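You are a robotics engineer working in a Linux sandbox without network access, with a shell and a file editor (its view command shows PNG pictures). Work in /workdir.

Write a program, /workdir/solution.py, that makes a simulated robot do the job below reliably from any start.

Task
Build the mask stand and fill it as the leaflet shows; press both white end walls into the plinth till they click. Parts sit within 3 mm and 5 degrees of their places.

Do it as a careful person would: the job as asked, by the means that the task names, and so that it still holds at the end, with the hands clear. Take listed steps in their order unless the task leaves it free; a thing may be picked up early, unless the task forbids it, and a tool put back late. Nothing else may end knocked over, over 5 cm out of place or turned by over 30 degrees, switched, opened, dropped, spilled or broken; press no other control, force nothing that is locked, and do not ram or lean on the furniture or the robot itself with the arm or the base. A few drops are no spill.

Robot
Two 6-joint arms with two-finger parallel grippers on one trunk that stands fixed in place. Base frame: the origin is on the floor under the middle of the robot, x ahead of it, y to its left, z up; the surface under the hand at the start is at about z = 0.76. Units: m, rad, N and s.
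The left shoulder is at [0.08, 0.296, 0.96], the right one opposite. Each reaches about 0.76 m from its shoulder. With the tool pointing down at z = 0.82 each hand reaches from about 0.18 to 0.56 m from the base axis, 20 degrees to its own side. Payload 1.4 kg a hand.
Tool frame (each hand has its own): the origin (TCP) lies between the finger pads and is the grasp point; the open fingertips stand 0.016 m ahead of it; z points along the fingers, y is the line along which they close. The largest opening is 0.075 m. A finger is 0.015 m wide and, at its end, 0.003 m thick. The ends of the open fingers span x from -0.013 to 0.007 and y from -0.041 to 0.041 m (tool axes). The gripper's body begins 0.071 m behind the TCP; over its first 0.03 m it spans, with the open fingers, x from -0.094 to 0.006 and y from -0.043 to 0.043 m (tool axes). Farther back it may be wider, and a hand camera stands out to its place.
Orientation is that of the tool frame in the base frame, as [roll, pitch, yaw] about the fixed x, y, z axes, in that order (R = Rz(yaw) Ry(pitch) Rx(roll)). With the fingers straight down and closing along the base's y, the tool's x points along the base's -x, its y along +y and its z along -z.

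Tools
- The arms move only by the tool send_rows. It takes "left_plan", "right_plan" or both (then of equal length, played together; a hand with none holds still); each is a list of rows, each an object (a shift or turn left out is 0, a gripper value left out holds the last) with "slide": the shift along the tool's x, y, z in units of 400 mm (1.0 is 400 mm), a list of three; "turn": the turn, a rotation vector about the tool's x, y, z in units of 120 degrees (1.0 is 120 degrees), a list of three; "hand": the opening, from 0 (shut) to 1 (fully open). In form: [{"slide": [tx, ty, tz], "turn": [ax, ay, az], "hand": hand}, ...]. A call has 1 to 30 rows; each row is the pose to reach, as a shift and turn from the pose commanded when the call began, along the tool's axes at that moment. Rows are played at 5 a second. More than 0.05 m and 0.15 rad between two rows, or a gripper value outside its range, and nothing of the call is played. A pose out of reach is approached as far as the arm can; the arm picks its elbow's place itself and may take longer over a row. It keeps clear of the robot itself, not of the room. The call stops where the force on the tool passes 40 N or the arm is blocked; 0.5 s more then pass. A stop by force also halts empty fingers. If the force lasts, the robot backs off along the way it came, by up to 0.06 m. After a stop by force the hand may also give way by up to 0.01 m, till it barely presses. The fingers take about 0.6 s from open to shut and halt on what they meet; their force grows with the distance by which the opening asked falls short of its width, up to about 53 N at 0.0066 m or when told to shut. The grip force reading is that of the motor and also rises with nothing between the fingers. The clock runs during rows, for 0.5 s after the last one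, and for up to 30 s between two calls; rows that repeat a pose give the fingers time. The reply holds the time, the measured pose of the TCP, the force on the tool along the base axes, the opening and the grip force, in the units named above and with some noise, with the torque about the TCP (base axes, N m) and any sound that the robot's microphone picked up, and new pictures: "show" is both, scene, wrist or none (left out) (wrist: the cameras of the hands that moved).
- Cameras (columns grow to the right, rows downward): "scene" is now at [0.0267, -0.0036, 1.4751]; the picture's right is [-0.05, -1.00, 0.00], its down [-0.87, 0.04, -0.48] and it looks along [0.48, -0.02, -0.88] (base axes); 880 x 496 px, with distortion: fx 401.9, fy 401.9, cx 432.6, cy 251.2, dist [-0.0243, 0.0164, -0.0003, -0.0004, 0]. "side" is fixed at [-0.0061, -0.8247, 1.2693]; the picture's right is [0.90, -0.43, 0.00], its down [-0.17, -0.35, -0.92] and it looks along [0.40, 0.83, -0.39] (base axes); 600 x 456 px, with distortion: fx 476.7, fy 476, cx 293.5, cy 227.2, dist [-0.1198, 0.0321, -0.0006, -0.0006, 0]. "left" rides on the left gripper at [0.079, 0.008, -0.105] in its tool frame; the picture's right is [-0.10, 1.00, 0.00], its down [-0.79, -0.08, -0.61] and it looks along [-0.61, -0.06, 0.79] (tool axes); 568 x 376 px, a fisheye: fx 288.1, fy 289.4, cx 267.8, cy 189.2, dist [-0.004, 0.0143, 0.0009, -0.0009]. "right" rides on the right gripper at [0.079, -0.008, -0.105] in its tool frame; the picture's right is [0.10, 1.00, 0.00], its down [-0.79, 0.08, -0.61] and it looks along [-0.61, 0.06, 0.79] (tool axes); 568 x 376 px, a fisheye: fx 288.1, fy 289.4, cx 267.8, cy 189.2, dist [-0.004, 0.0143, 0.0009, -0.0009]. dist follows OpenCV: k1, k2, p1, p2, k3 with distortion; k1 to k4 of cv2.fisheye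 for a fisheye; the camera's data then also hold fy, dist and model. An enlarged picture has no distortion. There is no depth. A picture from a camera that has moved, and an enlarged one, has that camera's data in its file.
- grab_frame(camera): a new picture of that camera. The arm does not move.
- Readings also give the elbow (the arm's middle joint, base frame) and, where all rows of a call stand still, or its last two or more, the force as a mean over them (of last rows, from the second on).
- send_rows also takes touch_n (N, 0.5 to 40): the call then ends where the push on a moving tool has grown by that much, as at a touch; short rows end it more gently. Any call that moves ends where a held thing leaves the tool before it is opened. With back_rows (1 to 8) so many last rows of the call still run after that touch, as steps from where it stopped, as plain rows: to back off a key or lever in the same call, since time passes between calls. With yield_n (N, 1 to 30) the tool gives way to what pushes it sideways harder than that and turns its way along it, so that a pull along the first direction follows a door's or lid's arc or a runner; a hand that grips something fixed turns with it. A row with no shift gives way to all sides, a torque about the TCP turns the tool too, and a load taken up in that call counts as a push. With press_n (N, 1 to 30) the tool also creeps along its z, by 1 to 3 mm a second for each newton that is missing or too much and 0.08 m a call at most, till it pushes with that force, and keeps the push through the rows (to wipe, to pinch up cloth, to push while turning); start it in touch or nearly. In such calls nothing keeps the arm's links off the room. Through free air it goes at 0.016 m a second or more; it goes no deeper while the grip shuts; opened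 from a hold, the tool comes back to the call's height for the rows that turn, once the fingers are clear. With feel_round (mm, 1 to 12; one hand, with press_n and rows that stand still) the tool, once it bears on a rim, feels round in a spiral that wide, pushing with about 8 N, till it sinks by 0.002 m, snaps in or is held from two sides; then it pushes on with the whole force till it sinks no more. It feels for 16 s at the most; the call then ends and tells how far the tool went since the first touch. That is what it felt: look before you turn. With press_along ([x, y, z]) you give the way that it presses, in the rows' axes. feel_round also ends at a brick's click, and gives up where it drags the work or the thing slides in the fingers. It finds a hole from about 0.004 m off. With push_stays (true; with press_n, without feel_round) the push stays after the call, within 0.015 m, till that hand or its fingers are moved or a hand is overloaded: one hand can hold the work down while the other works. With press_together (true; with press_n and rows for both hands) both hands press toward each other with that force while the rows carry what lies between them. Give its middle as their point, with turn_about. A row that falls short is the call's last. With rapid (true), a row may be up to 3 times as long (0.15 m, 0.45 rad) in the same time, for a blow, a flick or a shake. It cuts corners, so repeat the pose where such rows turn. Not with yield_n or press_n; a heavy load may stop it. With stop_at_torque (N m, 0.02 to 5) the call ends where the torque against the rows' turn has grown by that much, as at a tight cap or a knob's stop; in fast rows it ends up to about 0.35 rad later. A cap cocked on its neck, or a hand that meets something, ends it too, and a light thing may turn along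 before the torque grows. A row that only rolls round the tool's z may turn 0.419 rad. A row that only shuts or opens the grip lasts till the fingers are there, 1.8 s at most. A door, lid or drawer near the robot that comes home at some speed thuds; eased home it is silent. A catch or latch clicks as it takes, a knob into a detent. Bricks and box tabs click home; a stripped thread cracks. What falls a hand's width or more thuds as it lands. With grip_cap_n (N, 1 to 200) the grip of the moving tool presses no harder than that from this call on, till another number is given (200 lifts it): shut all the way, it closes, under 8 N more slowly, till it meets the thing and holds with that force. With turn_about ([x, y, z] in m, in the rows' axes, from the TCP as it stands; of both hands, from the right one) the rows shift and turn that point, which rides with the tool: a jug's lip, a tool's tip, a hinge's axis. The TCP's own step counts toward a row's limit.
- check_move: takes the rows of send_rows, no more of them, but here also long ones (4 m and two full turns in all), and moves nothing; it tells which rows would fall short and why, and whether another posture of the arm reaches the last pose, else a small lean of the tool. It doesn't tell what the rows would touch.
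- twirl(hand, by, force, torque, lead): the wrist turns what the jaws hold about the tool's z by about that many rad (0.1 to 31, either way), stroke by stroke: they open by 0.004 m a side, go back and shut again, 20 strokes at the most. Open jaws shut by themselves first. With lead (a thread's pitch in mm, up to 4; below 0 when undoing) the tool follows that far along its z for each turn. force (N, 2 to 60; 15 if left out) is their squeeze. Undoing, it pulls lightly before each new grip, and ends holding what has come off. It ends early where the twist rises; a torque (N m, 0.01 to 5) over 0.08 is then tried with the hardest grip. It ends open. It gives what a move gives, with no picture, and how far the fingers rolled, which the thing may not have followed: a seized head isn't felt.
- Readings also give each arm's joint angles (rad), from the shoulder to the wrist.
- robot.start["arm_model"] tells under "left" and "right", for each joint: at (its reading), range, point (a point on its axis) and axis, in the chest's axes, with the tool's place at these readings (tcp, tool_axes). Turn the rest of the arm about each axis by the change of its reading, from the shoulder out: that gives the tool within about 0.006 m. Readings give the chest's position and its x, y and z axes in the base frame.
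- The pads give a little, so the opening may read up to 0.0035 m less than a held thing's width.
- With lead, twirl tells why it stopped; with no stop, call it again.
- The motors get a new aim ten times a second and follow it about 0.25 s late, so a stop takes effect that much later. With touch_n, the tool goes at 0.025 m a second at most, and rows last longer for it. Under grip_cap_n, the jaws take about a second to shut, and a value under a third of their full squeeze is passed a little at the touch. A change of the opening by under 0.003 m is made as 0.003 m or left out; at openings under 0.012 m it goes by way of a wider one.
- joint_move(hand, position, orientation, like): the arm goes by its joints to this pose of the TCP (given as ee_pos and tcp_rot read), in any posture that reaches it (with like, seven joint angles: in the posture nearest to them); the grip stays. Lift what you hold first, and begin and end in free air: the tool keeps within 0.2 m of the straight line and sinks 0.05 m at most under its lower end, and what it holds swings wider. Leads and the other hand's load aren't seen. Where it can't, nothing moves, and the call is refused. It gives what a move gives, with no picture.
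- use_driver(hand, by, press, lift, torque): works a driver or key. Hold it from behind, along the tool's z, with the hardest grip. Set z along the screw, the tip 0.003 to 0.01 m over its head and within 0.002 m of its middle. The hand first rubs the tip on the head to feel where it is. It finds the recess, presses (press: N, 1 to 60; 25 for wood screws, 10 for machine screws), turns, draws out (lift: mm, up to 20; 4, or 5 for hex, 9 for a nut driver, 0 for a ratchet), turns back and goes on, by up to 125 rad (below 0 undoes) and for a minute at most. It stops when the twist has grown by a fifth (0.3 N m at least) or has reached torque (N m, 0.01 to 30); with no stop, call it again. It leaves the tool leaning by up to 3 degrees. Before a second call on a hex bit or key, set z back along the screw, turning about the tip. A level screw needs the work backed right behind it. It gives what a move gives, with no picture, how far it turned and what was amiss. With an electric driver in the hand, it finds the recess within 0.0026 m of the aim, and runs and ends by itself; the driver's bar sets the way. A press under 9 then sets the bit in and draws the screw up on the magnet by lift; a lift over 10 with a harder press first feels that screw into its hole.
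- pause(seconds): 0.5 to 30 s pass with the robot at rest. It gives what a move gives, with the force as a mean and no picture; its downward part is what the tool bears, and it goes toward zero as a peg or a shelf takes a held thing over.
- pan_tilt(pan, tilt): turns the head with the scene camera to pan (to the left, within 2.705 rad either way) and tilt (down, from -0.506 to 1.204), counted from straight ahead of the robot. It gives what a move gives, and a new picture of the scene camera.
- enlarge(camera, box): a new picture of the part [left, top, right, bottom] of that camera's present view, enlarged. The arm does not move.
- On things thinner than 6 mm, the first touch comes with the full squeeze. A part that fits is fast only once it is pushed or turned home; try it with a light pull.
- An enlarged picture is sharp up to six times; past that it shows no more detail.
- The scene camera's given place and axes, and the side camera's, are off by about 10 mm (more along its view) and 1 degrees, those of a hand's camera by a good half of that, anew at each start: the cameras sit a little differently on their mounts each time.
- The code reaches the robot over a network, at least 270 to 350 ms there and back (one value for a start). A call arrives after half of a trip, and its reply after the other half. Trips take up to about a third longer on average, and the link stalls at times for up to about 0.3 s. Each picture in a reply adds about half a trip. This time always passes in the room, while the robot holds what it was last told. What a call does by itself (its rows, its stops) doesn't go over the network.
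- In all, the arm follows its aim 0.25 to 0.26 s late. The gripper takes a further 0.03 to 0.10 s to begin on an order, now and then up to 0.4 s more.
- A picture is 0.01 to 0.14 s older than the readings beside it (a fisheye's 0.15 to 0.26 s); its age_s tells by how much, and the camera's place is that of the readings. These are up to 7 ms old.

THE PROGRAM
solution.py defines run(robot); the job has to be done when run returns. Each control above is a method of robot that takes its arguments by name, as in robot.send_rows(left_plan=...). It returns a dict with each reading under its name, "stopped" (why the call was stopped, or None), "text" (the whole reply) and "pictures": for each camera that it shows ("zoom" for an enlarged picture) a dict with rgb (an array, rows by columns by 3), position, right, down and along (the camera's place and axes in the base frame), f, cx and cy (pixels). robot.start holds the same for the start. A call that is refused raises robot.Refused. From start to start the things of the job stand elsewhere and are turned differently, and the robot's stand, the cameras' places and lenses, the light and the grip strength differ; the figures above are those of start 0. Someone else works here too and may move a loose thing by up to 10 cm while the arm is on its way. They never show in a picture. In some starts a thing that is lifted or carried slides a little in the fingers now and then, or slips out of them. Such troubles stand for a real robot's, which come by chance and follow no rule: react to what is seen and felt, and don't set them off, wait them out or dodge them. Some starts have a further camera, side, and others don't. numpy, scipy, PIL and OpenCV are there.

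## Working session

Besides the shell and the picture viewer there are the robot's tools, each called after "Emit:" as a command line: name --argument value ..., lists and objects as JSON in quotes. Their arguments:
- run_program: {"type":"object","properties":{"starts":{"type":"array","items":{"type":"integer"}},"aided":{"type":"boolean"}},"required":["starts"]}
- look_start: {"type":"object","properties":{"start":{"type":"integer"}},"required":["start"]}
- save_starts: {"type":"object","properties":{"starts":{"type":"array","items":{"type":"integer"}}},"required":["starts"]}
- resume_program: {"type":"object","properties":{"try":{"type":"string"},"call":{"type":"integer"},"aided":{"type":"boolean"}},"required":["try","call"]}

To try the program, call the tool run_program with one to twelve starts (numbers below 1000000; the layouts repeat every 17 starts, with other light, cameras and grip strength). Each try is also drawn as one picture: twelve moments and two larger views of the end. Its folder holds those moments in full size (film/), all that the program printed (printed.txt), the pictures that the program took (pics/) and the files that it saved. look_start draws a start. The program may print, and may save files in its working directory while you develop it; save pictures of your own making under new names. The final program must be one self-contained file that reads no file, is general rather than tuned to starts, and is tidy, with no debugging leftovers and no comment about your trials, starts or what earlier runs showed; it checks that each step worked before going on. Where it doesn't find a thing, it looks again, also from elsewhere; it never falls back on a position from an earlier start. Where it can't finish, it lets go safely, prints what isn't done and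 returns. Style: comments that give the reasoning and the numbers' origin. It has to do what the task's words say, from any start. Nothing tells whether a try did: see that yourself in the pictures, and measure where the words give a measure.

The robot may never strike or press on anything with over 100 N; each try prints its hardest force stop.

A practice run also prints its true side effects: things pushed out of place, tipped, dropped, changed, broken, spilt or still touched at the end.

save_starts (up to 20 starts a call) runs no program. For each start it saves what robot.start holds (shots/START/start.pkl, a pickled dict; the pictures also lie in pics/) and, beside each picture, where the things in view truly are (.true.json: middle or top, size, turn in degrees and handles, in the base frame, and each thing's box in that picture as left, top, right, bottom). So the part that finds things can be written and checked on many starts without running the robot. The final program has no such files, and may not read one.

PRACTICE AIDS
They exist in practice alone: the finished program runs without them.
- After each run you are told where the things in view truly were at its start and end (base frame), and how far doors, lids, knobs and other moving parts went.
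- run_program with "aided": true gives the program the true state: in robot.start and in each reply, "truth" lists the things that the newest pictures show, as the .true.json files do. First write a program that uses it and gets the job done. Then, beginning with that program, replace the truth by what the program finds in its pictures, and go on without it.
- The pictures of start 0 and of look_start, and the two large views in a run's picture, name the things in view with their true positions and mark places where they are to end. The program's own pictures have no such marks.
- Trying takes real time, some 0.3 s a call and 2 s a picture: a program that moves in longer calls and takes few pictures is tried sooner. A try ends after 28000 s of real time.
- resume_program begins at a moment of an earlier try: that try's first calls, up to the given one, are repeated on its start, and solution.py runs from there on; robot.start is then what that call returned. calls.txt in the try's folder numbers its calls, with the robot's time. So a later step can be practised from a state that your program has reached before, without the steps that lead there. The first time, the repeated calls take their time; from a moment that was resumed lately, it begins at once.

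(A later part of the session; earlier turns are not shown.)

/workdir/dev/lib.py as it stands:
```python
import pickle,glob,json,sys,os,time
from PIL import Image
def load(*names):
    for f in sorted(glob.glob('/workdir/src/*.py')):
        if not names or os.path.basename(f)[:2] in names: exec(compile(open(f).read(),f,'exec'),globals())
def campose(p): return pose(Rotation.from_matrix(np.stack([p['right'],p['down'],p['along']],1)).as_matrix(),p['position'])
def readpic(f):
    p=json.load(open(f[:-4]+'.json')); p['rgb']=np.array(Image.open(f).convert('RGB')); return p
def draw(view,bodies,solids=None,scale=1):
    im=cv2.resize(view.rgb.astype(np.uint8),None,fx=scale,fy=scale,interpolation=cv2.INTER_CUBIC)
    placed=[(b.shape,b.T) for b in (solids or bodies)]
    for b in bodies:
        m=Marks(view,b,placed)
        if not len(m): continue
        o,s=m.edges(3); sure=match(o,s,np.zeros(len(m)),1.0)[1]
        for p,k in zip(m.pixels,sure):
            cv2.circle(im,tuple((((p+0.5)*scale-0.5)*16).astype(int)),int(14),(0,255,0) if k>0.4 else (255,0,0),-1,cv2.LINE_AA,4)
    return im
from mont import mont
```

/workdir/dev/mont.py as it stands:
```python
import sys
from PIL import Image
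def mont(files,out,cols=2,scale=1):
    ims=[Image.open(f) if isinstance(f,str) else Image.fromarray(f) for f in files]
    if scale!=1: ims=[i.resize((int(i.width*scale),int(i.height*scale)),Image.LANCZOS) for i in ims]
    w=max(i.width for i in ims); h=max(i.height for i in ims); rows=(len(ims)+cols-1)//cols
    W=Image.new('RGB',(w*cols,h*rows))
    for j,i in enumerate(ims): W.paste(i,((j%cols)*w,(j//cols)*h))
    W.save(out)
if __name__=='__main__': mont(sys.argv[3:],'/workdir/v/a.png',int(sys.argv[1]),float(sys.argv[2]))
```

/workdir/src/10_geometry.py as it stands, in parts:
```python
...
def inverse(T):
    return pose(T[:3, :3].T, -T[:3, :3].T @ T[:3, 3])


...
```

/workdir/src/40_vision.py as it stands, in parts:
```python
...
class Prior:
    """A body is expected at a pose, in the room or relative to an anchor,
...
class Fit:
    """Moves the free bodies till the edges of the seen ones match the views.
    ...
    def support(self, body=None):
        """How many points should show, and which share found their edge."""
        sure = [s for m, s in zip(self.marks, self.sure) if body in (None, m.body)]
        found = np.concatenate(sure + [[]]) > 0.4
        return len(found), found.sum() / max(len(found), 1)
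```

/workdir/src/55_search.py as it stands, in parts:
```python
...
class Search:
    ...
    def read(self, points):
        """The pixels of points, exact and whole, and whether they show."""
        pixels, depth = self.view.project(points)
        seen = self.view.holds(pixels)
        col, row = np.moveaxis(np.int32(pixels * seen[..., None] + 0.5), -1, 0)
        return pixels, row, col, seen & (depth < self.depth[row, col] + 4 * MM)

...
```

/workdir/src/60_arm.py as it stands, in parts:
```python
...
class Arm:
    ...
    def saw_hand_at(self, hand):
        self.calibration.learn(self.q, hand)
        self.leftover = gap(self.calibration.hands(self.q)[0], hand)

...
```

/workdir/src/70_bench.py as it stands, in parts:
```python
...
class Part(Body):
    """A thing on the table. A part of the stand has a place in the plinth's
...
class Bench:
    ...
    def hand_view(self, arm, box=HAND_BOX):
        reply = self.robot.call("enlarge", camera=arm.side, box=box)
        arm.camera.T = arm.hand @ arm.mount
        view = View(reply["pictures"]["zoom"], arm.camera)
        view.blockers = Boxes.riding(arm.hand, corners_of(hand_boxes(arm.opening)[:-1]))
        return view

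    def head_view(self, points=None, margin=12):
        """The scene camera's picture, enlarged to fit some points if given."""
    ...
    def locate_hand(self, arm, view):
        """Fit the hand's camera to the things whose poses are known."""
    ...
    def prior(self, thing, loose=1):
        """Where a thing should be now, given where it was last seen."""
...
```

```bash
cd /workdir && cat src/70_bench.py src/80_grips.py src/85_survey.py
```

```text
# --------------------------------------------------------------- the bench

class Part(Body):
    """A thing on the table. A part of the stand has a place in the plinth's
    frame, and may go in either way round. It clears the stand at `entry`
    above that place, and meets its close fit at `mouth` (millimetres)."""

    click_force = None  # what it took to click a wall home
    pops = 0            # how many pops had been heard when it was last pressed

    def __init__(self, name, shape, place=None, entry=0, either_way=False, mouth=None):
        super().__init__(name, shape)
        self.place, self.either_way = place, either_way
        self.entry, self.mouth = entry * MM, (mouth or entry) * MM

    @property
    def corners(self):
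        ends = np.array(np.meshgrid(*self.shape.bounds.T)).reshape(3, -1).T
        return apply(self.T, ends)


def upright(T, z):
    """The pose stood up straight at a height, facing the same way."""
    return at(*T[:2, 3], z) @ spin(Z, heading(T[:3, 1]) - 90 * DEG)


class Bench:
    """What is known of the things on the table, and the means to look."""

    HAND_BOX = [120, 0, 420, 200]  # the fingers and all that lies ahead of them
    WIDE_BOX = [70, 0, 470, 265]

    def __init__(self, robot):
        self.robot = Listener(robot)
        self.arms = self.left, self.right = [Arm(self.robot, side)
                                             for side in ("left", "right")]
        self.rng = np.random.default_rng(0)
        self.lens = robot.start["pictures"]["scene"]
        self.head = Body("scene camera", T=camera_pose(self.lens))
        self.board, self.blocks = Part("board", BOARD), Part("blocks", BLOCKS)
        self.leaflet = Part("leaflet", LEAFLET)
        self.plinth = Part("plinth", PLINTH)
        self.blocks.carrier, self.blocks.local = self.board, at()
        top = PLINTH_TOP * MM
        self.walls = [Part(f"{side} wall", WALL,
                           at(0, y * MM, SLOT_FLOOR * MM) @ spin(Z, 90 * DEG), 14, True)
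                      for side, y in (("left", SLOT_Y), ("right", -SLOT_Y))]
        self.panels = [Part(f"{colour} panel", PANELS[colour], at(x * MM, 0, top), 116)
                       for colour, x in (("blue", GROOVE_X), ("orange", 0),
                                         ("green", -GROOVE_X))]
        self.bundles = [Part(f"{colour} bundle", BUNDLES[colour], at(x * MM, 0, top),
                             entry, True)
                        for colour, x, entry in (("yellow", -GROOVE_X / 2, 62),
                                                 ("blue", GROOVE_X / 2, 116))]
        self.rail = Part("header rail", RAIL, at(z=117 * MM), 21, True, 11)
        self.parts = self.walls + self.panels + self.bundles + [self.rail]

    @property
    def things(self):
        every = [self.board, self.blocks, self.plinth, self.leaflet] + self.parts
        return [thing for thing in every if thing.T is not None]

    def other(self, arm):
        return self.left if arm is self.right else self.right

    def holder(self, part):
        return next((arm for arm in self.arms if arm.load is part), None)

    def obstacles(self, arm, but=(), parked=False):
        """All that an arm has to keep clear of; the other arm as well, unless
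        that is going to be parked."""
        sets = [Boxes.riding(thing.T, thing.shape.hull) for thing in self.things
                if thing is not arm.load and thing not in but]
        # The table and the robot's mast; and whatever is piled up beside the
        # board, taken to be 160 mm high on its left and 40 mm on its right.
        sets.append(Boxes.riding(at(), corners_of(
            [(TABLE_EDGE / MM, 1500, -1500, 1500, 700, TABLE_Z / MM),
             (-60, 90, -70, 70, 0, 1600)])))
        if self.board.T is not None:
            sets.append(Boxes.riding(self.board.T, corners_of(
                [(-250, 500, 430, 900, -10, 150), (100, 500, -900, -370, -10, 20)])))
        other = self.other(arm)
        if not parked:
            sets.append(other.boxes(other.hand, other.opening))
        return Boxes.join(sets)

    def travel(self, arm, goal, opening=None):
        """Take the hand to a pose by a clear way."""
        if arm.adrift:
            arm.regain()
        arm.leftover = np.zeros(6)
        route = Route(arm, goal, self.obstacles(arm), max(arm.opening, opening or 0))
        arm.follow(route.rows(0.03 if arm.load else 0.045), opening=opening)

    def park(self, arm):
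        """Put the arm out of the way and out of the scene camera's view."""
        side = 1 if arm is self.left else -1
        home = (at(0.27, side * 0.47, 1.1 if arm.load else 1.03) @ spin(Z, side * 35 * DEG)
                @ spin(Y, -15 * DEG) @ DOWN)
        if apart(arm.hand, home)[0] > 0.05:
            self.travel(arm, home)

    def hand_view(self, arm, box=HAND_BOX):
        reply = self.robot.call("enlarge", camera=arm.side, box=box)
        arm.camera.T = arm.hand @ arm.mount
        view = View(reply["pictures"]["zoom"], arm.camera)
        view.blockers = Boxes.riding(arm.hand, corners_of(hand_boxes(arm.opening)[:-1]))
        return view

    def head_view(self, points=None, margin=12):
        """The scene camera's picture, enlarged to fit some points if given."""
        lens = self.lens
        size = np.array(lens["rgb"].shape[1::-1])
        middle = half = size / 2
        if points is not None:
            local = apply(inverse(self.head.T), points)
            rays = local[:, :2] / local[:, 2:]
            rays *= 1 + lens["dist"][0] * np.sum(rays ** 2, 1, keepdims=True)
            pixels = lens["f"] * rays + [lens["cx"], lens["cy"]]
            span = np.ptp(pixels, axis=0) + 2 * margin
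            half = size * np.clip(max(span / size), 1 / 6, 1) / 2
            middle = np.clip((pixels.max(0) + pixels.min(0)) / 2, half, size - half)
        box = np.r_[middle - half, middle + half].round().astype(int).tolist()
        reply = self.robot.call("enlarge", camera="scene", box=box)
        view = View(reply["pictures"]["zoom"], self.head)
        view.blockers = Boxes.join([a.boxes(a.hand, a.opening) for a in self.arms])
        return view

    def board_view(self):
        """The board with a rim round it, a wide one on the far side."""
        return self.head_view(apply(self.board.T, [
            (x, y, z) for x, z in ((-0.19, 0), (0.3, 0.1)) for y in (-0.38, 0.38)]))

    def aim_head(self, view, doubt):
        """Fit the scene camera, which may be off by 10 mm and a degree, and
        with it all known things; these stay on the level they rest on."""
        free = [t for t in self.things if not t.carrier]
        for doubt, tries in ((doubt, 200), (0.2, 30)):
            priors = [self.prior(thing, 7 * doubt) for thing in free]
            fit = Fit([view], self.things, self.things, free + [self.head],
                      priors + [Prior(self.head, self.head.T, 10 * doubt, doubt)], tries)
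        return fit

    def calibrate_mount(self, arm, view):
        """Find where the camera sits on the hand, from the open fingers."""
        camera = Body("camera", T=arm.mount)
        fingers = Body("fingers", FINGERS, np.eye(4))
        view.camera, blockers, view.blockers = camera, view.blockers, None
        fit = Fit([view], [fingers], [], [camera],
                  [Prior(camera, arm.mount, (4, 4, 6), 0.6)], tries=200)
        view.camera, view.blockers = arm.camera, blockers
        if fit.support()[1] < 0.6:
            return False
        arm.mount = camera.T
        return True

    def locate_hand(self, arm, view):
        """Fit the hand's camera to the things whose poses are known."""
        known = [thing for thing in self.things if thing is not arm.load]
        guess, best = arm.camera.T, (-1, 0, None)
        mm, deg = arm.calibration.doubt(arm.q)
        for widen, tries in ((1.3, 40 if deg < 1 else 200), (3, 200)):
            arm.camera.T = guess
            Fit([view], known, self.things, [arm.camera],
                [Prior(arm.camera, guess, widen * mm, widen * deg)], tries)
            fit = Fit([view], known, self.things, [arm.camera],
                      [Prior(arm.camera, arm.camera.T, 2, 0.5)], 16)
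            best = max(best, (*fit.support()[::-1], arm.camera.T), key=lambda b: b[0])
            if best[0] > 0.55:
                break
        share, count, arm.camera.T = best
        return share > 0.4 and count > 80

    def prior(self, thing, loose=1):
        """Where a thing should be now, given where it was last seen."""
        T, slide = thing.T, 2 * loose
        if thing.carrier is self.plinth:
            return Prior(thing, thing.local, 1, 0.7, anchor=self.plinth)
        if thing in (self.plinth, self.board):
            return Prior(thing, upright(T, BOARD_Z), (slide, slide, 0.1), (0.03, 0.03, 1))
        for floor in (BOARD_Z, TABLE_Z):
            if T[2, 2] > 0.997 and abs(T[2, 3] - floor) < 4 * MM:
                return Prior(thing, upright(T, floor), (slide, slide, 0.3), (0.2, 0.8, 1))
        return Prior(thing, T, slide, 1.5)

    def look(self, arm, focus=(), overhead=None, loose=1):
        """Look with the hand's camera, and with the scene camera at the
        points given; update the hand, its load and the things in focus."""
        views = [self.hand_view(arm)]
        if not self.locate_hand(arm, views[0]):
            arm.camera.T = arm.hand @ arm.mount
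        free = [arm.camera] + list(focus)
        priors = [Prior(arm.camera, arm.camera.T, 2, 0.5)]
        priors += [self.prior(thing) for thing in focus]
        if arm.load:
            held = inverse(arm.grip @ arm.mount)
            arm.load.T = arm.camera.T @ held
            free.append(arm.load)
            # The pads fix the part's plane; within that plane it can slide.
            priors.append(Prior(arm.load, held, loose * np.array([0.7, 2, 2]),
                                loose * np.array([2, 0.5, 0.5]), anchor=arm.camera))
        if overhead is not None:
            views.append(self.head_view(overhead))
            free.append(self.head)
            priors.append(Prior(self.head, self.head.T, 0.5, 0.05))
        fit = Fit(views, self.things, self.things, free, priors)
        arm.saw_hand_at(arm.camera.T @ inverse(arm.mount))
        if arm.load:
            arm.grip = inverse(arm.load.T) @ arm.hand
        return fit


# ------------------------------------------------------------------- grips

REACH_MARGIN = 0.07  # rad; the sag and the tremor need about half of it


def grip_choices(shape, leans=(0,)):
    """Ways to take a standing part by its faces from above: the hand's pose
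    in the part's frame when it closes and when it holds, and how awkward
    each is. The hand may slant within the part's plane; a part that is free
    to rock also lets it lean across, and then swings into line."""
    closing, holding, costs = [], [], []
    end = int(shape.high[1] / MM) - 15
    for y in range(-(end // 15) * 15, end + 1, 15):
        for depth in (4, 12, 22, 35):
            if depth > shape.size[2] / MM - 20:
                continue
            point = at(0, y * MM, shape.high[2] - depth * MM)
            for slant in range(-70, 71, 10):
                for side in (-90, 90):
                    turned = spin(X, slant * DEG) @ spin(Z, side * DEG) @ DOWN
                    for lean in leans:
                        closing.append(point @ spin(Y, lean * DEG) @ turned)
                        holding.append(point @ turned)
                        costs.append((slant / 45) ** 2 + (y / 60) ** 2
                                     + ((depth - 18) / 25) ** 2 + (lean / 20) ** 2)
    return np.array(closing), np.array(holding), np.array(costs)


def awkwardness(arm, hands, opening, obstacles, least_gap=1.5 * MM):
    """A cost for each pose of the hand, which grows as it nears the arm's
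    limits or an obstacle, and is infinite where it comes too near."""
    spare = arm.spare(hands)
    cost = np.full(len(hands), np.inf)
    can = np.flatnonzero(spare > REACH_MARGIN)
    for some in np.array_split(can, len(can) // 200 + 1):
        if len(some):
            room = arm.boxes(hands[some], opening).clearance(obstacles, 0.02)
            cost[some] = np.where(room > least_gap, 0.05 / spare[some]
                                  + 4 * MM / np.maximum(room, least_gap), np.inf)
    return cost


def way_out(arm, hand, opening, obstacles, far=0.05):
    """A pose from which the fingers can come in straight, and to which they
    can leave: back along the tool, straight up, or something in between."""
    ends = [shifted(hand, far * unit(up * Z - (1 - up) * hand[:3, 2]))
            for up in (0, 0.35, 0.7, 1)]
    costs = [awkwardness(arm, np.array(line(hand, end, 0.01, 1)), opening,
                         obstacles, -1).sum() for end in ends]
    return ends[np.argmin(costs)]


class Carry:
    """The least awkward way for one hand to take a standing part to a goal:
    the arm, the hand's pose in the part's frame as it closes and as it holds,
    and the goal, turned round if that is allowed and easier."""

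    def __init__(self, bench, part, goals, entry, arms=None):
        rocks = part in bench.bundles
        closing, holding, plain = grip_choices(
            part.shape, (0, -12, 12, -24, 24, -36, 36) if rocks else (0,))
        thick = part.shape.size[0]
        own = Boxes.riding(at(), part.shape.bounds)
        body = corners_of(hand_boxes(thick)[-3:])
        plain[Boxes.riding(holding, body).clearance(own, 0.01) < 5 * MM] = np.inf
        self.cost = np.inf
        for arm in arms or bench.arms:
            obstacles = bench.obstacles(arm, [part], parked=True)
            for goal in goals:
                stops = [(part.T @ closing, thick + 0.02),
                         (at(z=0.025) @ part.T @ closing, thick)]
                stops += [(at(z=z) @ goal @ holding, thick + 0.006)
                          for z in (0, entry / 2, entry + 0.02)]
                costs = plain.copy()
                for hands, _ in stops:
                    costs[arm.spare(hands) < REACH_MARGIN] = np.inf
                order = np.argsort(costs)[:np.isfinite(costs).sum()]
                for some in np.array_split(order, len(order) // 150 + 1):
                    if not len(some) or costs[some[0]] > self.cost:
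                        break
                    total = costs[some] + sum(
                        awkwardness(arm, hands[some], opening, obstacles)
                        for hands, opening in stops) / 2
                    if total.min() < self.cost:
                        k = some[np.argmin(total)]
                        self.cost, self.arm, self.goal = total.min(), arm, goal
                        self.closing, self.holding = closing[k], holding[k]


# ---------------------------------------------------------------- surveying

def identify(bench, thing, view):
    """Search one view for a thing. Its pose is set, or left None."""
    thing.T = None
    board, is_part = bench.board, thing in bench.parts
    rolls = [0, 90 * DEG] if is_part else [LEAFLET_LEAN * (thing is bench.leaflet)]
    near = ((bench.plinth, 0.06) if thing is board
            else None if board.T is None else (board, 0.2 if is_part else 0.3))
    search = Search(view, thing, bench.things, board)
    bodies = [view.camera, bench.plinth, thing]
    before = best = [body.T for body in bodies]
    highest = 0
    for guess in search.candidates(rolls, near, bench.rng):
        set_poses(bodies, before[:2] + [guess])
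        if thing is board:
            fit = bench.aim_head(view, 1)
        else:
            riders = [t for t in bench.things if thing in (t, t.carrier)]
            fit = Fit([view], riders, bench.things, [thing], [bench.prior(thing)])
        (count, share), (odds, hue) = fit.support(), search.judge(thing.T)
        print("cand", thing.name, count, "%.2f %.0f %.2f" % (share, odds, hue), thing.T[:3, 3] / MM)
        # Real finds reach at least a third more than these limits.
        if (count > 45 and share > (0.6 if is_part else 0.45) and hue > 0.3
                and odds > 28 and odds * share * hue > highest):
            highest, best = odds * share * hue, [body.T for body in bodies]
    set_poses(bodies, best)
    return highest > 0


def look_at(bench, arm, target):
    """Hold the open hand well above all parts, its camera on a point."""
    bearing = heading(target - arm.chain.shoulder)
    hands = np.array([at(*target) @ spin(Z, bearing + yaw * DEG) @ spin(Y, -tilt * DEG)
                      @ DOWN @ at(0.045, 0, -0.23)
                      for yaw in (0, -25, 25) for tilt in (20, 30, 10, 40, 0)])
    bench.park(bench.other(arm))
    costs = awkwardness(arm, hands, arm.WIDEST, bench.obstacles(arm), 15 * MM)
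    if costs.min() == np.inf:
        raise Trouble(f"the {arm.side} hand can't look there")
    bench.travel(arm, hands[np.argmin(costs + 0.02 * np.arange(len(hands)))], arm.WIDEST)


def find_board(bench):
    """Find the plinth, the board under it and the leaflet behind them; turn
    the head if they are not in view."""
    for aim in (None, (0, 1.0), (0.4, 0.9), (-0.4, 0.9), (0, 0.7)):
        if aim:
            reply = bench.robot.call("pan_tilt", pan=aim[0], tilt=aim[1])
            bench.lens = reply["pictures"]["scene"]
            bench.head.T = camera_pose(bench.lens)
        view = bench.head_view()
        if identify(bench, bench.plinth, view) and identify(bench, bench.board, view):
            identify(bench, bench.leaflet, view)
            return
    raise Trouble("the plinth and its board are not to be seen")


def get_ready(bench):
    """Find everything, and learn how cameras and arms sit in the room."""
    for arm in bench.arms:
        bench.park(arm)
    find_board(bench)
    view = bench.board_view()
    bench.aim_head(view, 0.3)
    for part in bench.panels + bench.walls + bench.bundles + [bench.rail]:
        identify(bench, part, view)
    bench.aim_head(view, 0.2)
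    for arm, side in zip(bench.arms, (1, -1)):
        for y in (0.06, 0.14, 0):
            look_at(bench, arm, apply(bench.plinth.T, [0, side * y, 0]))
            if bench.calibrate_mount(arm, bench.hand_view(arm)):
                break
        bench.look(arm, [bench.plinth])


def drop_stale(bench, view):
    """Follow the loose things that have shifted, and forget those that are
    gone. What is mostly hidden tells nothing."""
    for thing in [bench.plinth] + bench.parts:
        if thing.T is None or thing.carrier or bench.holder(thing):
            continue
        seen = [t for t in bench.things if thing in (t, t.carrier)]
        for prior in (Prior(thing, thing.T, 0.01, 0.01), bench.prior(thing, 2)):
            count, share = Fit([view], seen, bench.things, [thing], [prior]).support()
            if share > 0.6 or count < 30:
                break
        else:
            print("stale", thing.name, count, share)
            thing.T = None


def survey(bench):
    """Bring all poses up to date. What the scene camera can't find is looked
    for with the hands' cameras, along both sides of the board."""
    for arm in bench.arms:
        bench.park(arm)
    view = bench.board_view()
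    drop_stale(bench, view)

    def search(view):
        for thing in [bench.plinth] + bench.parts:
            if thing.local is None:
                identify(bench, thing, view)
        return all(thing.local is not None for thing in [bench.plinth] + bench.parts)

    if search(view):
        return
    for x, y in ((0, -0.3), (0.17, -0.1), (0.17, 0.1), (0.05, 0.28), (-0.1, 0.05), (-0.15, -0.2)):
        arm = bench.left if y > 0 else bench.right
        if arm.load:
            continue
        with suppress(Trouble):
            look_at(bench, arm, apply(bench.board.T, [x, y, 0]))
            bench.look(arm)
            if search(bench.hand_view(arm, bench.WIDE_BOX)):
                return
```

```bash
cd /workdir && cat src/55_search.py; cat dev/shim.py dev/flow.py dev/build.py dev/ev.sh dev/lg.sh; cat solution.py
```

```text
# --------------------------------------------------------------- searching

# Colours are log(red / green), log(blue / green) and log(green) of a lit face,
# less those of the grey board; that takes out the camera's cast and exposure.
# Each thing has one for its broad faces and one for the rest.
WHITE = [(0.01, -0.02, 0.6)] * 2
TINTS = {"board": [(0, 0, 0)] * 2, "plinth": [(0.19, -0.38, 0.35)] * 2,
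         "blue panel": [(-0.05, 0.42, -0.45)] * 2,
         "orange panel": [(0.49, -0.41, 0)] * 2,
         "green panel": [(-0.42, -0.22, 0.1)] * 2,
         "blue bundle": [(-0.16, 0.06, 0.5), (-0.03, -0.02, 0.5)],
         "yellow bundle": [(0.08, -0.48, 0.5), (0.03, -0.16, 0.55)]}


class Search:
    """Finds one thing anywhere in a view. Random resting poses are scored by
    the edges and colours that they explain and the known things don't, and
    the best are varied till they are close enough for a Fit."""

    BINS = 8  # directions of edges

    def __init__(self, view, thing, known, board):
        self.view, self.thing, self.shape = view, thing, thing.shape
        self.board = board.T
        self.eye = view.camera.T[:3, 3]
        self.pixel = (TABLE_Z - self.eye[2]) / self.rays([view.size / 2])[0, 2] / view.f
        # The scene camera's error shows the more, the larger the thing is.
        self.blurs = (np.repeat([7, 5, 3.5, 2.2, 1.4], 2) * MM
                      * max(1, self.shape.size.max() / 0.3))
        self.weigh_colours([t for t in known if t is not board])
        self.weigh_edges(known)
        self.sample_shape()

    def rays(self, pixels):
        flat = (pixels - self.view.centre) / self.view.f
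        return np.c_[flat, np.ones(len(flat))] @ self.view.camera.T[:3, :3].T

    def depth_of(self, sets):
        """How far the nearest of some boxes is at each pixel."""
        width, height = self.view.size // 4
        pixels = np.indices((width, height)).T.reshape(-1, 2) * 4 + 1.5
        share = Boxes.join(sets).crossed(self.eye + 2 * self.rays(pixels), self.eye)
        depth = np.where(share > 0, 2 * (1 - share), np.inf).reshape(height, width)
        return cv2.resize(depth, self.view.size, interpolation=cv2.INTER_NEAREST)

    def hue_fit(self, tint, slack=0.08):
        """Shade and glare wash a hue out, but hardly change it otherwise."""
        strength, way = np.linalg.norm(tint[:2]), unit(np.add(tint[:2], 1e-6))
        miss = (self.colours[..., :2] - tint[:2]) @ np.c_[way, way[::-1] * [1, -1]]
        miss /= slack + strength * np.array([0.25, 0.08])
        return np.exp(-0.5 * np.sum(miss ** 2, 2) ** 2)

    def weigh_colours(self, solids):
        log = np.log(cv2.GaussianBlur(self.view.rgb, (0, 0), 1.2) + 4)
        self.colours = (log - log[..., 1:2] * [1, 0, 1])[..., [0, 2, 1]]
        self.depth = self.depth_of([self.view.blockers] + [
            Boxes.riding(t.T, t.shape.hull) for t in solids])
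        self.taken = np.isfinite(self.depth)
        grey = (self.hue_fit((0, 0), 0.15) > 0.5) & ~self.taken
        if self.board is None:
            self.colours[..., 2] = 0
        else:
            on_board = self.depth_of([Boxes.riding(self.board, BOARD.hull)])
            grey &= np.isfinite(on_board)
            self.depth = np.minimum(self.depth, on_board)
        if grey.any():
            self.colours -= np.median(self.colours[grey], 0)
        if self.board is not None:
            self.taken |= (self.hue_fit((0, 0)) > 0.5) & (abs(self.colours[..., 2]) < 0.3)
        self.tints = np.array(TINTS.get(self.thing.name, WHITE))
        self.hues = np.array([self.hue_fit(tint) for tint in self.tints])

    def weigh_edges(self, known):
        """For each blur and direction, the log odds that a pixel lies on a
        thing's edge: one is found there 8 times in 10, against the rate at
        which such edges lie about in that part of the picture."""
        gx, gy = self.view.slopes
        level = 8 * (1.2 + self.view.grain)
        found = cv2.Canny(np.int16(8 * gx), np.int16(8 * gy), level, 2 * level,
                          L2gradient=True)
        explained = np.zeros_like(found)
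        for thing in known:
            marks = Marks(self.view, thing, [(t.shape, t.T) for t in known])
            for pixel, run in zip(marks.pixels, marks.normals[:, ::-1] * [5, -5]):
                cv2.line(explained, np.int32(pixel - run), np.int32(pixel + run), 1, 4)
        found[explained > 0] = 0
        doubled = np.arctan2(2 * np.sum(gx * gy, 2), np.sum(gx * gx - gy * gy, 2))
        odds = {blur: [] for blur in self.blurs}
        for k in range(self.BINS):
            along = abs(wrapped(doubled - 2 * np.pi * k / self.BINS)) < 5 / self.BINS
            far = self.pixel * cv2.distanceTransform(
                np.uint8(~along | (found == 0)), cv2.DIST_L2, 3)
            for blur, maps in odds.items():
                hit = np.exp(-0.5 * np.minimum(far / blur, 9) ** 2)
                usual = np.clip(cv2.blur(hit, (61, 61)), 0.15, 0.8)
                maps.append(hit * np.log(0.8 / usual)
                            + (1 - hit) * (1 - explained) * np.log(0.3 / (1.1 - usual)))
        self.edge_odds = {blur: np.float32(maps) for blur, maps in odds.items()}

    def sample_shape(self):
        """About 110 points on the edges and 80 on the faces."""
        shape = self.shape
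        self.stride = max(len(shape.rank) * shape.SPACING / 110, 8 * MM)
        self.edge = np.flatnonzero(shape.convex
                                   & (shape.rank < shape.SPACING / self.stride))
        areas = np.prod(shape.size) / shape.size
        axes = np.repeat([0, 1, 2], np.ceil(80 * areas / areas.sum()).astype(int))
        steps = np.arange(len(axes))
        self.normals = np.eye(3)[axes] * (-1) ** steps[:, None]
        even = np.outer(steps // 2, [0.8192, 0.671, 0.5497]) % 1 - 0.5
        self.spots = shape.size * np.where(self.normals, self.normals / 2, 0.9 * even)
        self.patch = min(2 * areas.sum() / len(axes), 500 * MM ** 2)
        self.kinds = np.minimum(axes, 1)

    def poses(self, guesses):
        """Turns and middles for guesses of x, y, yaw, pitch and roll (about
        the thing's length). Each is let down till it rests."""
        R = Rotation.from_euler("ZXY", guesses[:, 2:]).as_matrix()
        middles = np.c_[guesses[:, :2], np.zeros(len(R))]
        points = self.edge_points(R, middles)
        floor = TABLE_Z
        if self.board is not None:
            local = apply(inverse(self.board), points)
            over = (abs(local[..., :2]) < BOARD.high[:2] - MM).all(2)
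            floor = floor + over * BOARD_THICK * MM
        middles[:, 2] = (floor - points[..., 2]).max(1)
        return R, middles

    def edge_points(self, R, middles):
        local = self.shape.points[self.edge] - self.shape.middle
        return local @ R.transpose(0, 2, 1) + middles[:, None]

    def read(self, points):
        """The pixels of points, exact and whole, and whether they show."""
        pixels, depth = self.view.project(points)
        seen = self.view.holds(pixels)
        col, row = np.moveaxis(np.int32(pixels * seen[..., None] + 0.5), -1, 0)
        return pixels, row, col, seen & (depth < self.depth[row, col] + 4 * MM)

    def score(self, R, middles, blur):
        """The log odds of each pose, where 10 mm of edge or 200 square
        millimetres of face count as one look; and the share of its faces that
        has the right colour."""
        shape, edge, turned = self.shape, self.edge, R.transpose(0, 2, 1)
        toward = unit(((self.eye - middles)[:, None] @ R)[:, 0])
        points = self.edge_points(R, middles)
        pixels, row, col, seen = self.read(points)
        run = self.view.project(points + MM * shape.along[edge] @ turned)[0] - pixels
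        way = np.arctan2(run[..., 0], -run[..., 1]) * self.BINS / np.pi
        odds = self.edge_odds[blur][np.int32(way.round()) % self.BINS, row, col]
        a, b = toward @ shape.face_a[edge].T, toward @ shape.face_b[edge].T
        seen &= np.maximum(a, b) > 0.05
        # An edge between two visible faces of one colour often fails to show.
        odds = np.where(np.minimum(a, b) > 0.05, np.maximum(odds, -0.3), odds)
        length = np.sqrt(1.001 - (toward @ shape.along[edge].T) ** 2) * self.stride
        total = np.sum(odds * seen * length, 1) / (10 * MM)
        total[points[..., 0].min(1) < TABLE_EDGE] = -np.inf
        # Wood grain can pass for a part that lies flat, and few of them do.
        total -= 15 * (R[:, 2, 2] < 0.8)
        _, row, col, seen = self.read(self.spots @ turned + middles[:, None])
        # A face that is turned from the ceiling's light is darker.
        dark = self.tints[self.kinds, 2] - self.colours[row, col, 2]
        fit = self.hues[self.kinds, row, col] * (dark > -0.45) * (
            dark < 1.05 - 0.7 * R[:, 2] @ self.normals.T)
        area = np.maximum(toward @ self.normals.T, 0) * self.patch * seen
        odds = fit * ~self.taken[row, col] - 0.7 * (1 - fit)
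        return (total + np.sum(odds * area, 1) / (200 * MM ** 2),
                np.sum(fit * area, 1) / (area.sum(1) + 1e-9))

    def scores(self, guesses, blur):
        return np.concatenate([self.score(*self.poses(some), blur)[0] for some
                               in np.array_split(guesses, len(guesses) // 1000 + 1)])

    def first_guesses(self, rolls, near, rng, count=100000):
        """Put middles where the picture has the thing's colour; if `near`
        is given, no farther than so much from that thing's outline."""
        size = self.shape.size
        width = int(np.median(size) / self.pixel / 2) + 1
        chance = cv2.blur(self.hues[0] * ~self.taken, (width, width)).ravel().clip(1e-4)
        picks = rng.choice(len(chance), count, p=chance / chance.sum())
        rays = self.rays(np.stack(np.divmod(picks, self.view.size[0])[::-1], 1))
        roll = rng.choice(rolls, count)
        drop = BOARD_Z + (size[2] * np.cos(roll) + size[0] * np.sin(roll)) / 2 - self.eye[2]
        middles = self.eye + rays * (drop / np.minimum(rays[:, 2], -0.01))[:, None]
        keep = (middles[:, 0] > TABLE_EDGE) & (np.linalg.norm(middles[:, :2], axis=1) < 1)
        if near:
            thing, far = near
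            beyond = abs(apply(inverse(thing.T), middles)) - thing.shape.high
            keep &= beyond[:, :2].max(1) < far
        yaw = rng.uniform(-np.pi, np.pi, count)
        return np.c_[middles[:, :2], yaw, 0 * yaw, roll][keep][:20000]

    def candidates(self, rolls, near, rng):
        """The few best poses for a thing that rests at one of these rolls.
        With more than one, it may also be propped up askew."""
        rolls, tumbles = np.array(rolls), len(rolls) > 1
        guesses = self.first_guesses(rolls, near, rng)
        if not len(guesses):
            return []
        scores = self.scores(guesses, self.blurs[0])
        for blur, keep in zip(self.blurs, np.geomspace(300, 30, 10).astype(int)):
            kept = guesses[np.argsort(-scores)[:keep]]
            spread = blur * np.array([1.3, 1.3, 2 / self.shape.size[1],
                                      8 * tumbles, 25 * tumbles])
            varied = kept[:, None] + rng.normal(0, spread, (len(kept), 20, 5))
            varied[:, 0] = kept
            # Some are laid flat again, and one has its top and foot swapped.
            flat = rolls[abs(kept[:, 4:] - rolls).argmin(1), None]
            varied[:, 1:8, 3], varied[:, 1:8, 4] = 0, flat
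            varied[:, 8] = np.where(flat > 1, kept * [1, 1, 1, -1, -1]
                                    + [0, 0, np.pi, 0, np.pi], kept)
            tried = self.scores(varied.reshape(-1, 5), blur).reshape(len(kept), -1)
            tried -= 4 * (varied[..., 3] != 0)  # few things rest askew
            guesses, scores = varied[np.arange(len(kept)), tried.argmax(1)], tried.max(1)
        best = []
        for R, middle in zip(*self.poses(guesses[np.argsort(-scores)])):
            T = pose(R, middle) @ at(*-self.shape.middle)
            T = T @ HALF_TURN if T[0, 0] < 0 and T[2, 2] > 0.95 else T
            if not any(alike(T, other) for other in best):
                best.append(T)
        return best[:4]

    def judge(self, T):
        T = T[None] @ at(*self.shape.middle)
        return [value[0] for value in self.score(T[:, :3, :3], T[:, :3, 3], self.blurs[-1])]


def alike(A, B):
    """Whether two poses are nearly the same, one maybe turned end for end."""
    return any((np.array(apart(A, C)) < (20 * MM, 15 * DEG)).all()
               for C in (B, B @ HALF_TURN))
"""Development harness: recorder, checkpoints, overlays."""
import sys; sys.path.insert(0,'/workdir/dev')
import lib; lib.load()
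from lib import *
import layouts
np.set_printoptions(precision=2,suppress=True,linewidth=200)
class Rec:
    def __init__(s,robot,n=0): s._r=robot; s.start=robot.start; s.Refused=robot.Refused; s.n=n; s.last=robot.start; s.truth=None
    def __getattr__(s,name):
        if name.startswith('_'): raise AttributeError(name)
        def f(**kw):
            s.n+=1; r=getattr(s._r,name)(**kw); s.last=r if 'time' in r else s.last
            if r.get('truth'): s.truth=r['truth']
            for l in r['text'].split('\n'):
                if any(w in l.lower() for w in('sound','click','thud','stopped','slid','heard')): print(f'  [{s.n}] {l[:200]}')
            return r
        return f
class P(pickle.Pickler):
    def persistent_id(s,o): return 'robot' if isinstance(o,Rec) else None
def save(bench,name):
    with open(f'cp_{name}.pkl','wb') as f: P(f).dump((bench,bench.robot.controls.n))
    print('checkpoint',name,'call',bench.robot.controls.n)
def restore(path,rec):
    class U(pickle.Unpickler):
        def persistent_load(s,i): return rec
    b,n=U(open(path,'rb')).load()
    if rec is not None: rec.n=n
    for t in [b.board,b.blocks,b.plinth,b.leaflet]+b.parts:
        w=t.name.split(); t.shape={'board':BOARD,'blocks':BLOCKS,'plinth':PLINTH,'leaflet':LEAFLET,'wall':WALL,'rail':RAIL,'panel':PANELS.get(w[0]),'bundle':BUNDLES.get(w[0])}[w[-1]]
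    return b
def fmt(g): return '[%s | %s]'%(' '.join('%.1f'%x for x in g[:3]/MM),' '.join('%.1f'%x for x in g[3:]/DEG))
def overlay(fit,name):
    ims=[]
    for v in dict.fromkeys(m.view for m in fit.marks):
        im=np.ascontiguousarray(v.rgb.astype(np.uint8))
        for m,s in zip(fit.marks,fit.sure):
            if m.view is v:
                for p,k in zip(m.pixels,s): cv2.circle(im,tuple((p*16).astype(int)),13,(0,255,0) if k>.4 else (255,0,0),-1,cv2.LINE_AA,4)
        ims.append(im)
    if ims:
        h=max(i.shape[0] for i in ims); Image.fromarray(np.hstack([np.pad(i,((0,h-i.shape[0]),(0,0),(0,0))) for i in ims])).save(name+'.jpg',quality=88)
_look=Bench.look
def look(self,arm,*a,**k):
    before=arm.hand; g0=arm.grip; t=time.process_time(); fit=_look(self,arm,*a,**k); n=self.robot.controls.n
    overlay(fit,'o%03d'%n)
    sup=' '.join('%s:%d/%.2f'%(b.name.replace(' ','')[:7],*fit.support(b)) for b in fit.free if b.shape is not None)
    extra=''
    if arm.load and fit.H is not None:
        i=6*fit.free.index(arm.load); extra=' grip'+fmt(gap(g0,arm.grip))+' sd'+fmt(np.sqrt(np.diag(np.linalg.inv(fit.H)))[i:i+6])
    print(f'  [{n}] look {arm.side[0]} d{fmt(gap(before,arm.hand))} all:%d/%.2f'%fit.support(),sup,extra,'%.1fs'%(time.process_time()-t))
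    return fit
Bench.look=look
def from_truth(b,start):
    L=layouts.layout(start%17)
    b.board.T=L['board']; b.blocks.local=np.eye(4); b.plinth.T=L['plinth']; b.walls[0].T=L['wall 1']; b.walls[1].T=L['wall 2']; b.rail.T=L['rail']
    for p in b.panels+b.bundles: p.T=L[p.name]
    b.leaflet.T=L['board']@at(.235,0,-.0105)@spin(Y,LEAFLET_LEAN)
def start_no(): return int(os.getcwd().split('start')[-1].split('_')[0])
def boot(robot):
    robot=Rec(robot); b=Bench(robot); from_truth(b,start_no()); b.leaflet.T=None
    for a in b.arms: b.park(a)
    v=b.head_view(apply(b.board.T,[[-.16,-.36,0],[-.16,.36,0],[.3,.4,.1],[.3,-.4,0]]))
    Fit([v],b.things,b.things,[b.head],[Prior(b.head,b.head.T,10,1)],200); f=Fit([v],b.things,b.things,[b.head],[Prior(b.head,b.head.T,2,.3)],50); overlay(f,'head')
    for a,y in ((b.left,.08),(b.right,-.1)):
        H=shifted(b.plinth.T@spin(Y,-25*DEG)@DOWN,[-.08,y,.19]); b.travel(a,H,.075)
        v=b.hand_view(a); m=a.mount; print('mount',b.calibrate_mount(a,v),fmt(gap(m,a.mount)))
        b.look(a,[b.plinth])
        if a is b.left: b.park(a)
    return b
def brief(n=3000):
    """keep the console short; everything goes to log.txt"""
    import builtins; f=open('log.txt','w'); real=builtins.print
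    def p(*a,**k):
        real(*a,file=f,flush=True)
        if a and str(a[0]).startswith(('#','Not fin')): real(*[str(x)[:90] for x in a])
    builtins.print=p
def begin(robot):
    """fresh boot, or the checkpoint named in dev/resume.txt when resumed"""
    brief()
    if robot.start['time']==0: return boot(robot)
    return restore('/workdir/runs/'+open('/workdir/dev/resume.txt').read().strip(),Rec(robot))
def full(robot):
    """the real run(), logged; a resumed try goes on from the checkpoint in dev/resume.txt"""
    brief(); rec=Rec(robot); real=lib.survey; t0=time.time()
    def survey(b):
        save(b,'%03d'%rec.n); print('== t=%.0f'%rec.last['time'],[p.name for p in b.parts if not p.carrier][:1]); real(b)
    lib.survey=survey
    if robot.start['time']>0:
        b=restore('/workdir/runs/'+open('/workdir/dev/resume.txt').read().strip(),rec); lib.Bench=lambda r:b; lib.get_ready=lambda b:None
    try: lib.run(rec)
    finally: print('# end t=%.0f real=%.0f calls=%d'%(rec.last['time'],time.time()-t0,rec.n))
import sys; sys.path.insert(0,'/workdir/dev')
import shim; from shim import *
def run(robot): full(robot)
"""python3 dev/build.py [out]: one file from src; lines that are bare debug prints are dropped"""
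import glob,re,sys
s=''.join(open(f).read() for f in sorted(glob.glob('/workdir/src/*.py')))
s=re.sub(r'(?m)^ *print\("[a-z]+", .*\n','',s)
open(sys.argv[1] if len(sys.argv)>1 else '/workdir/solution.py','w').write(s)
print(len(s.split('\n')),'lines')
#!/bin/bash
# events of a run, on one line
for r in "$@"; do echo "--- $r"; grep -v "look\|^cand\|checkpoint\|^touch\|^stage" /workdir/runs/$r/log.txt | python3 -c "
import sys,re
o=[]
for l in sys.stdin:
    l=' '.join(l.split())
    if l.startswith(('dip','in ')):
        v=[float(x) for x in re.findall(r'-?[\d.]+',l)]; l='%s%.0f'%(l[0],min(v[2],v[5]) if l[0]=='d' else max(v[2],v[5]))
    if l.startswith('placed'): l='P('+' '.join('%.1f'%float(x) for x in re.findall(r'-?[\d.]+',l))+')'
    l=l.replace('heard: ','').replace('; the commanded pose is now the measured one','').replace('== t=','\n ').replace(\"'\",'')
    if 'trouble' in l and 'was stopped' in l: continue
    o.append(l)
print(' '.join(o))" | cut -c1-${W:-400}; done
#!/bin/bash
# lg.sh run pattern : compact log
cat /workdir/runs/$1/log.txt | sed 's/ sd\[[^]]*\]//; s/ [0-9.]*s$//' | grep -v checkpoint | cut -c1-170 | sed -n "${2:-1,\$}p"
import sys; sys.path.insert(0,'/workdir/dev')
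import shim; from shim import *
def run(robot): full(robot)
```

```bash
cd /workdir && ls runs | tail -5 && dev/lg.sh 023_start36 | grep -v "^cand" | sed -n 5,200p | grep -v "look" | cut -c1-110 | head -70; cat dev/layouts.py | head -30; cat dev/t12.py | head -30
```

```text
022_start36
023_start36
023_start38
023_start40
023_start41
dip [ 0.31  5.91 -7.15  0.4   5.67  0.24]
in [-2.65  2.58  0.24 -2.34  2.58  1.62]
dip [-2.18  8.96  0.87 -1.87  8.62  9.54]
dip [-0.34  7.31 -6.95 -0.44  7.    1.36]
in [ 0.16  5.16 -1.09 -0.8   5.14  0.95]
dip [ 0.44  7.   -6.02  0.31  6.71  1.91]
in [-3.31  3.75  1.2  -3.41  3.75  2.64]
dip [-1.12  6.19 -3.49 -1.05  5.9   4.61]
in [ 0.48 -0.42 -9.34  0.03 -0.42 -8.77]
stage 1 [-0.49 -0.38  2.88 -0.32 -0.38  3.  ]
  [85] heard: snap
click 28
placed [ 0.6  -0.05  0.74] [ 0.11 -0.14 -0.02]
== t=259 ['right wall']
dip [-0.35  6.   -6.07 -0.56  5.72  1.85]
in [-0.04  2.09 -8.39  0.32  2.07 -6.56]
stage 1 [0.53 1.8  0.38 0.57 1.8  0.97]
  [122] heard: snap
click 36
placed [ 0.92 -0.45 -0.25] [ 0.04 -0.4   0.06]
== t=346 ['blue panel']
dip [ 1.03 -0.06 -0.38  0.97 -0.07 -1.78]
  [161] heard: pop
dip [  0.53  -1.48 -10.74   1.26  -1.48 -10.61]
  [162] heard: snap
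in [  0.43  -0.23 -17.6    0.63  -0.24 -16.89]
stage 66 [ 1.06  0.12 -2.56  1.07  0.12 -1.85]
stage 34 [ 1.98 -0.31  4.97  1.49 -0.31  4.69]
stage 1 [2.48 0.28 1.27 1.61 0.27 1.76]
placed [ 1.6   0.29 -0.01] [ 0.37 -0.57  0.16]
== t=457 ['orange panel']
dip [ 0.66 -0.62 -5.79  0.74 -0.62 -6.1 ]
in [ -0.01  -0.58  -9.6    0.59  -0.58 -10.09]
stage 71 [ 0.19 -0.32  3.42  0.52 -0.32  2.72]
stage 36 [-0.01 -0.59  3.52  0.14 -0.59  2.81]
stage 1 [ 0.85 -0.6   3.99  0.81 -0.6   2.9 ]
placed [ 0.92 -0.61 -0.13] [-0.12 -0.43 -0.19]
== t=554 ['green panel']
dip [-0.47 -1.07 -4.6  -0.52 -1.07 -5.19]
in [  0.83   0.13 -10.62   0.16   0.12 -11.44]
stage 70 [ 0.03 -0.93  3.56  0.29 -0.94  1.98]
  [241] heard: pop
stage 36 [-0.02  0.3   2.6  -0.06  0.3   1.61]
stage 1 [-0.55 -0.39  4.25 -0.46 -0.39  3.27]
placed [-2.48 -0.35  6.42] [-0.55 -0.91 -0.36]
touch [ 2.18 -1.02  2.09]
  [255] heard: snap
again left wall 28
touch [0.57 0.55 2.12]
again right wall None
== t=714 ['yellow bundle']
dip [ 0.61  0.29 -2.72  0.75  0.29 -2.37]
in [ 0.43 -2.46 -5.53 -1.6  -2.49 -8.01]
stage 28 [1.36 0.68 0.67 1.18 0.68 0.62]
stage 1 [ 0.3   0.22  2.23 -0.11  0.22  2.19]
placed [-1.13  0.24  0.85] [-0.76  1.27  0.53]
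== t=800 ['blue bundle']
dip [-1.5   0.6  -6.75 -1.28  0.6  -6.58]
in [ -0.08   0.15 -11.57  -1.39   0.13 -13.37]
stage 69 [-1.39  0.09  4.52 -1.69  0.09  3.76]
stage 35 [-1.03  0.34  6.   -1.25  0.33  5.42]
stage 1 [-1.58 -0.17  5.57 -1.8  -0.17  4.99]
placed [ 1.14 -2.24  7.13] [ 0.33  0.11 -0.29]
== t=900 ['header rail']
  [368] heard: pop
dip [ 0.09 -0.17  3.62  0.77 -0.17  4.16]
  [374] heard: pop
dip [ 0.18  0.02 -7.76 -0.16  0.02 -8.06]
in [  1.6   -0.44 -10.72   0.93  -0.44 -10.14]
stage 1 [-0.45 -0.49 -0.43 -0.58 -0.49 -0.58]
from lib import *
def truth_pose(t,shape):
    # part frame: x thickness, y length
    yaw=t['yaw']*DEG+(0 if 'wall' in t['name'] else 90*DEG)
    R=spin(Z,yaw)
    if t['tilt']>5:
        if R[0,0]<0: R=spin(Z,yaw+np.pi)
        R=R@spin(Y,t['tilt']*DEG)
    return at(*t['centre'])@R@at(*-shape.middle)
def layout(i):
    seen={}
    for f in glob.glob(f'/workdir/shots/{i}/pics/*.true.json'):
        for t in json.load(open(f))['things']: seen[(t['name'],tuple(t['centre']))]=t
    return things(seen.values())
def things(ts):
    out={}; walls=[]
    for t in ts:
        n=t['name']
        if n=='grey parts board': out['board']=at(t['centre'][0],t['centre'][1],0.7705)
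        elif n=='mask stand plinth': out['plinth']=truth_pose(t,PLINTH)
        elif n=='header rail': out['rail']=truth_pose(t,RAIL)
        elif n.endswith('panel'): out[n]=truth_pose(t,PANELS[n.split()[0]])
        elif n.endswith('bundle'): out[n.split()[0]+' bundle']=truth_pose(t,BUNDLES[n.split()[0]])
        elif 'wall' in n: walls.append(truth_pose(t,WALL))
    for k,w in enumerate(sorted(walls,key=lambda T:-T[1,3])): out[f'wall {k+1}']=w
    return out
SH={'board':BOARD,'plinth':PLINTH,'rail':RAIL,'wall 1':WALL,'wall 2':WALL,**{c+' panel':s for c,s in PANELS.items()},**{c+' bundle':s for c,s in BUNDLES.items()}}
from shim import *
def mk(i):
    class R: 
        start=pickle.load(open(f'/workdir/shots/{i}/start.pkl','rb')); Refused=Exception
    b=Bench(R()); from_truth(b,i); return b
def desc(c,p):
    G=c.holding; z=G[:3,2]; return '%s y%.0f d%.0f sl%.0f cam%+d lean%.0f c%.1f'%(c.arm.side[0],G[1,3]/MM,(p.shape.high[2]-G[2,3])/MM,np.degrees(np.arctan2(z[1],-z[2])),np.sign(G[1,0]),np.degrees(np.arcsin(c.closing[0,2])),c.cost)
if __name__=='__main__':
  for i in map(int,sys.argv[1:]):
    b=mk(i); out=[]; t=time.time()
    for p in b.parts:
        g=b.plinth.T@p.place
        if p.T[2,2]<.9: out.append('lying')
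        else:
            c=Carry(b,p,[g]+[g@HALF_TURN]*p.either_way,p.entry)
            out.append(desc(c,p) if c.cost<np.inf else 'NONE')
        p.T=g
    print(i,b.plinth.T[:2,3],' | '.join(out),'%.0fs'%(time.time()-t))
```

```bash
cd /workdir && python3 - <<'EOF'
import re
def sub(path, old, new, count=1):
    s=open(path).read()
    assert old in s, (path, old[:60])
    open(path,'w').write(s.replace(old,new,count))

# ---- bench
sub('src/70_bench.py','''        self.panels = [Part(f"{colour} panel", PANELS[colour], at(x * MM, 0, top), 116)
                       for colour, x in (("blue", GROOVE_X), ("orange", 0),
                                         ("green", -GROOVE_X))]
''','''        # The middle grooves begin at the floor of the rail's notch.
        self.panels = [Part(f"{colour} panel", PANELS[colour], at(x * MM, 0, top), 116,
                            mouth=116 if x else 106)
                       for colour, x in (("blue", GROOVE_X), ("orange", 0),
                                         ("green", -GROOVE_X))]
''')
s=open('src/70_bench.py').read()
i=s.index('    def look(self, arm')
s=s[:i]+'''    def load_prior(self, arm, loose, slide):
        """The pads fix a held part's plane; within that plane it can slide."""
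        across = abs(arm.grip[:3, 1]) > 0.7
        return Prior(arm.load, inverse(arm.camera.T) @ arm.load.T,
                     np.where(across, 0.7 * loose, slide),
                     np.where(across, slide, 0.5 * loose), anchor=arm.camera)

    def follow_load(self, arm, views, loose):
        """Look for the held part ever further from where it was in the
        fingers. A farther find has to match clearly better."""
        held = arm.camera.T @ inverse(arm.grip @ arm.mount)
        best = -1, held
        for slide in (2, 5, 10, 10):
            arm.load.T = held if slide < 10 else best[1]
            share = Fit(views, [arm.load], self.things, [arm.load],
                        [self.load_prior(arm, loose, slide)], 15 * slide).support()[1]
            if share > best[0] + 0.05:
                best = share, arm.load.T
        arm.load.T = best[1]

    def look(self, arm, focus=(), overhead=None, loose=1):
        """Look with the hand's camera, and with the scene camera at the
        points given; update the hand, its load and the things in focus."""
        views = [self.hand_view(arm)]
        if not self.locate_hand(arm, views[0]):
            arm.camera.T = arm.hand @ arm.mount
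        free = [arm.camera] + list(focus)
        priors = [Prior(arm.camera, arm.camera.T, 2, 0.5)]
        priors += [self.prior(thing) for thing in focus]
        if overhead is not None:
            views.append(self.head_view(overhead))
            free.append(self.head)
            priors.append(Prior(self.head, self.head.T, 0.5, 0.05))
        if arm.load:
            self.follow_load(arm, views, loose)
            free.append(arm.load)
            priors.append(self.load_prior(arm, 1, 2))
        fit = Fit(views, self.things, self.things, free, priors)
        arm.saw_hand_at(arm.camera.T @ inverse(arm.mount))
        if arm.load:
            arm.grip = inverse(arm.load.T) @ arm.hand
        return fit
'''
open('src/70_bench.py','w').write(s)
sub('src/80_grips.py','for depth in (4, 12, 22, 35):','for depth in (-1, 4, 12, 22, 35):')
EOF
grep -n "rows" src/40_vision.py | head; sed -n 1,12p dev/lib.py; ls runs/023_start40/cp_*; W=600 dev/ev.sh 023_start40
```

```text
83:    spare = -len(flat) % 256  # remap takes maps under 32768 rows only
164:    def rows(self, free):
195:    P, miss = (np.concatenate(a) for a in zip(*(p.rows(free) for p in priors)))
import pickle,glob,json,sys,os,time
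from PIL import Image
def load(*names):
    for f in sorted(glob.glob('/workdir/src/*.py')):
        if not names or os.path.basename(f)[:2] in names: exec(compile(open(f).read(),f,'exec'),globals())
def campose(p): return pose(Rotation.from_matrix(np.stack([p['right'],p['down'],p['along']],1)).as_matrix(),p['position'])
def readpic(f):
    p=json.load(open(f[:-4]+'.json')); p['rgb']=np.array(Image.open(f).convert('RGB')); return p
def draw(view,bodies,solids=None,scale=1):
    im=cv2.resize(view.rgb.astype(np.uint8),None,fx=scale,fy=scale,interpolation=cv2.INTER_CUBIC)
    placed=[(b.shape,b.T) for b in (solids or bodies)]
    for b in bodies:
runs/023_start40/cp_017.pkl
runs/023_start40/cp_052.pkl
runs/023_start40/cp_088.pkl
runs/023_start40/cp_124.pkl
runs/023_start40/cp_156.pkl
runs/023_start40/cp_168.pkl
runs/023_start40/cp_193.pkl
runs/023_start40/cp_239.pkl
--- 023_start40

 65 [left wall] d-4 i-7 [47] snap click 28 P(-0.2 -0.1 1.1 0.1 0.1 -0.2) 
 153 [right wall] d-5 i-8 [83] snap click 28 P(-0.1 -0.3 0.4 0.1 -0.0 -0.0) 
 240 [blue panel] d-8 i-12 P(-0.9 -0.9 3.2 0.4 -0.6 0.2) 
 336 [orange panel] d-6 i-8 [152] pop trouble the orange panel jams [153] snap 
 419 [orange panel] trouble the orange panel and the plinth cant both be seen 
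 447 [orange panel] d-5 i-8 trouble the orange panel jams 
 507 [orange panel] d-2 i5 d-1 d-7 i-7 trouble the orange panel jams 
 609 [orange panel] d-4 i-5 trouble the orange panel jams Not finished: the orange panel jams. Not in place: orange panel, green panel, yellow bundle, blue bundle, header rail. # end t=669 real=1056 calls=261
```

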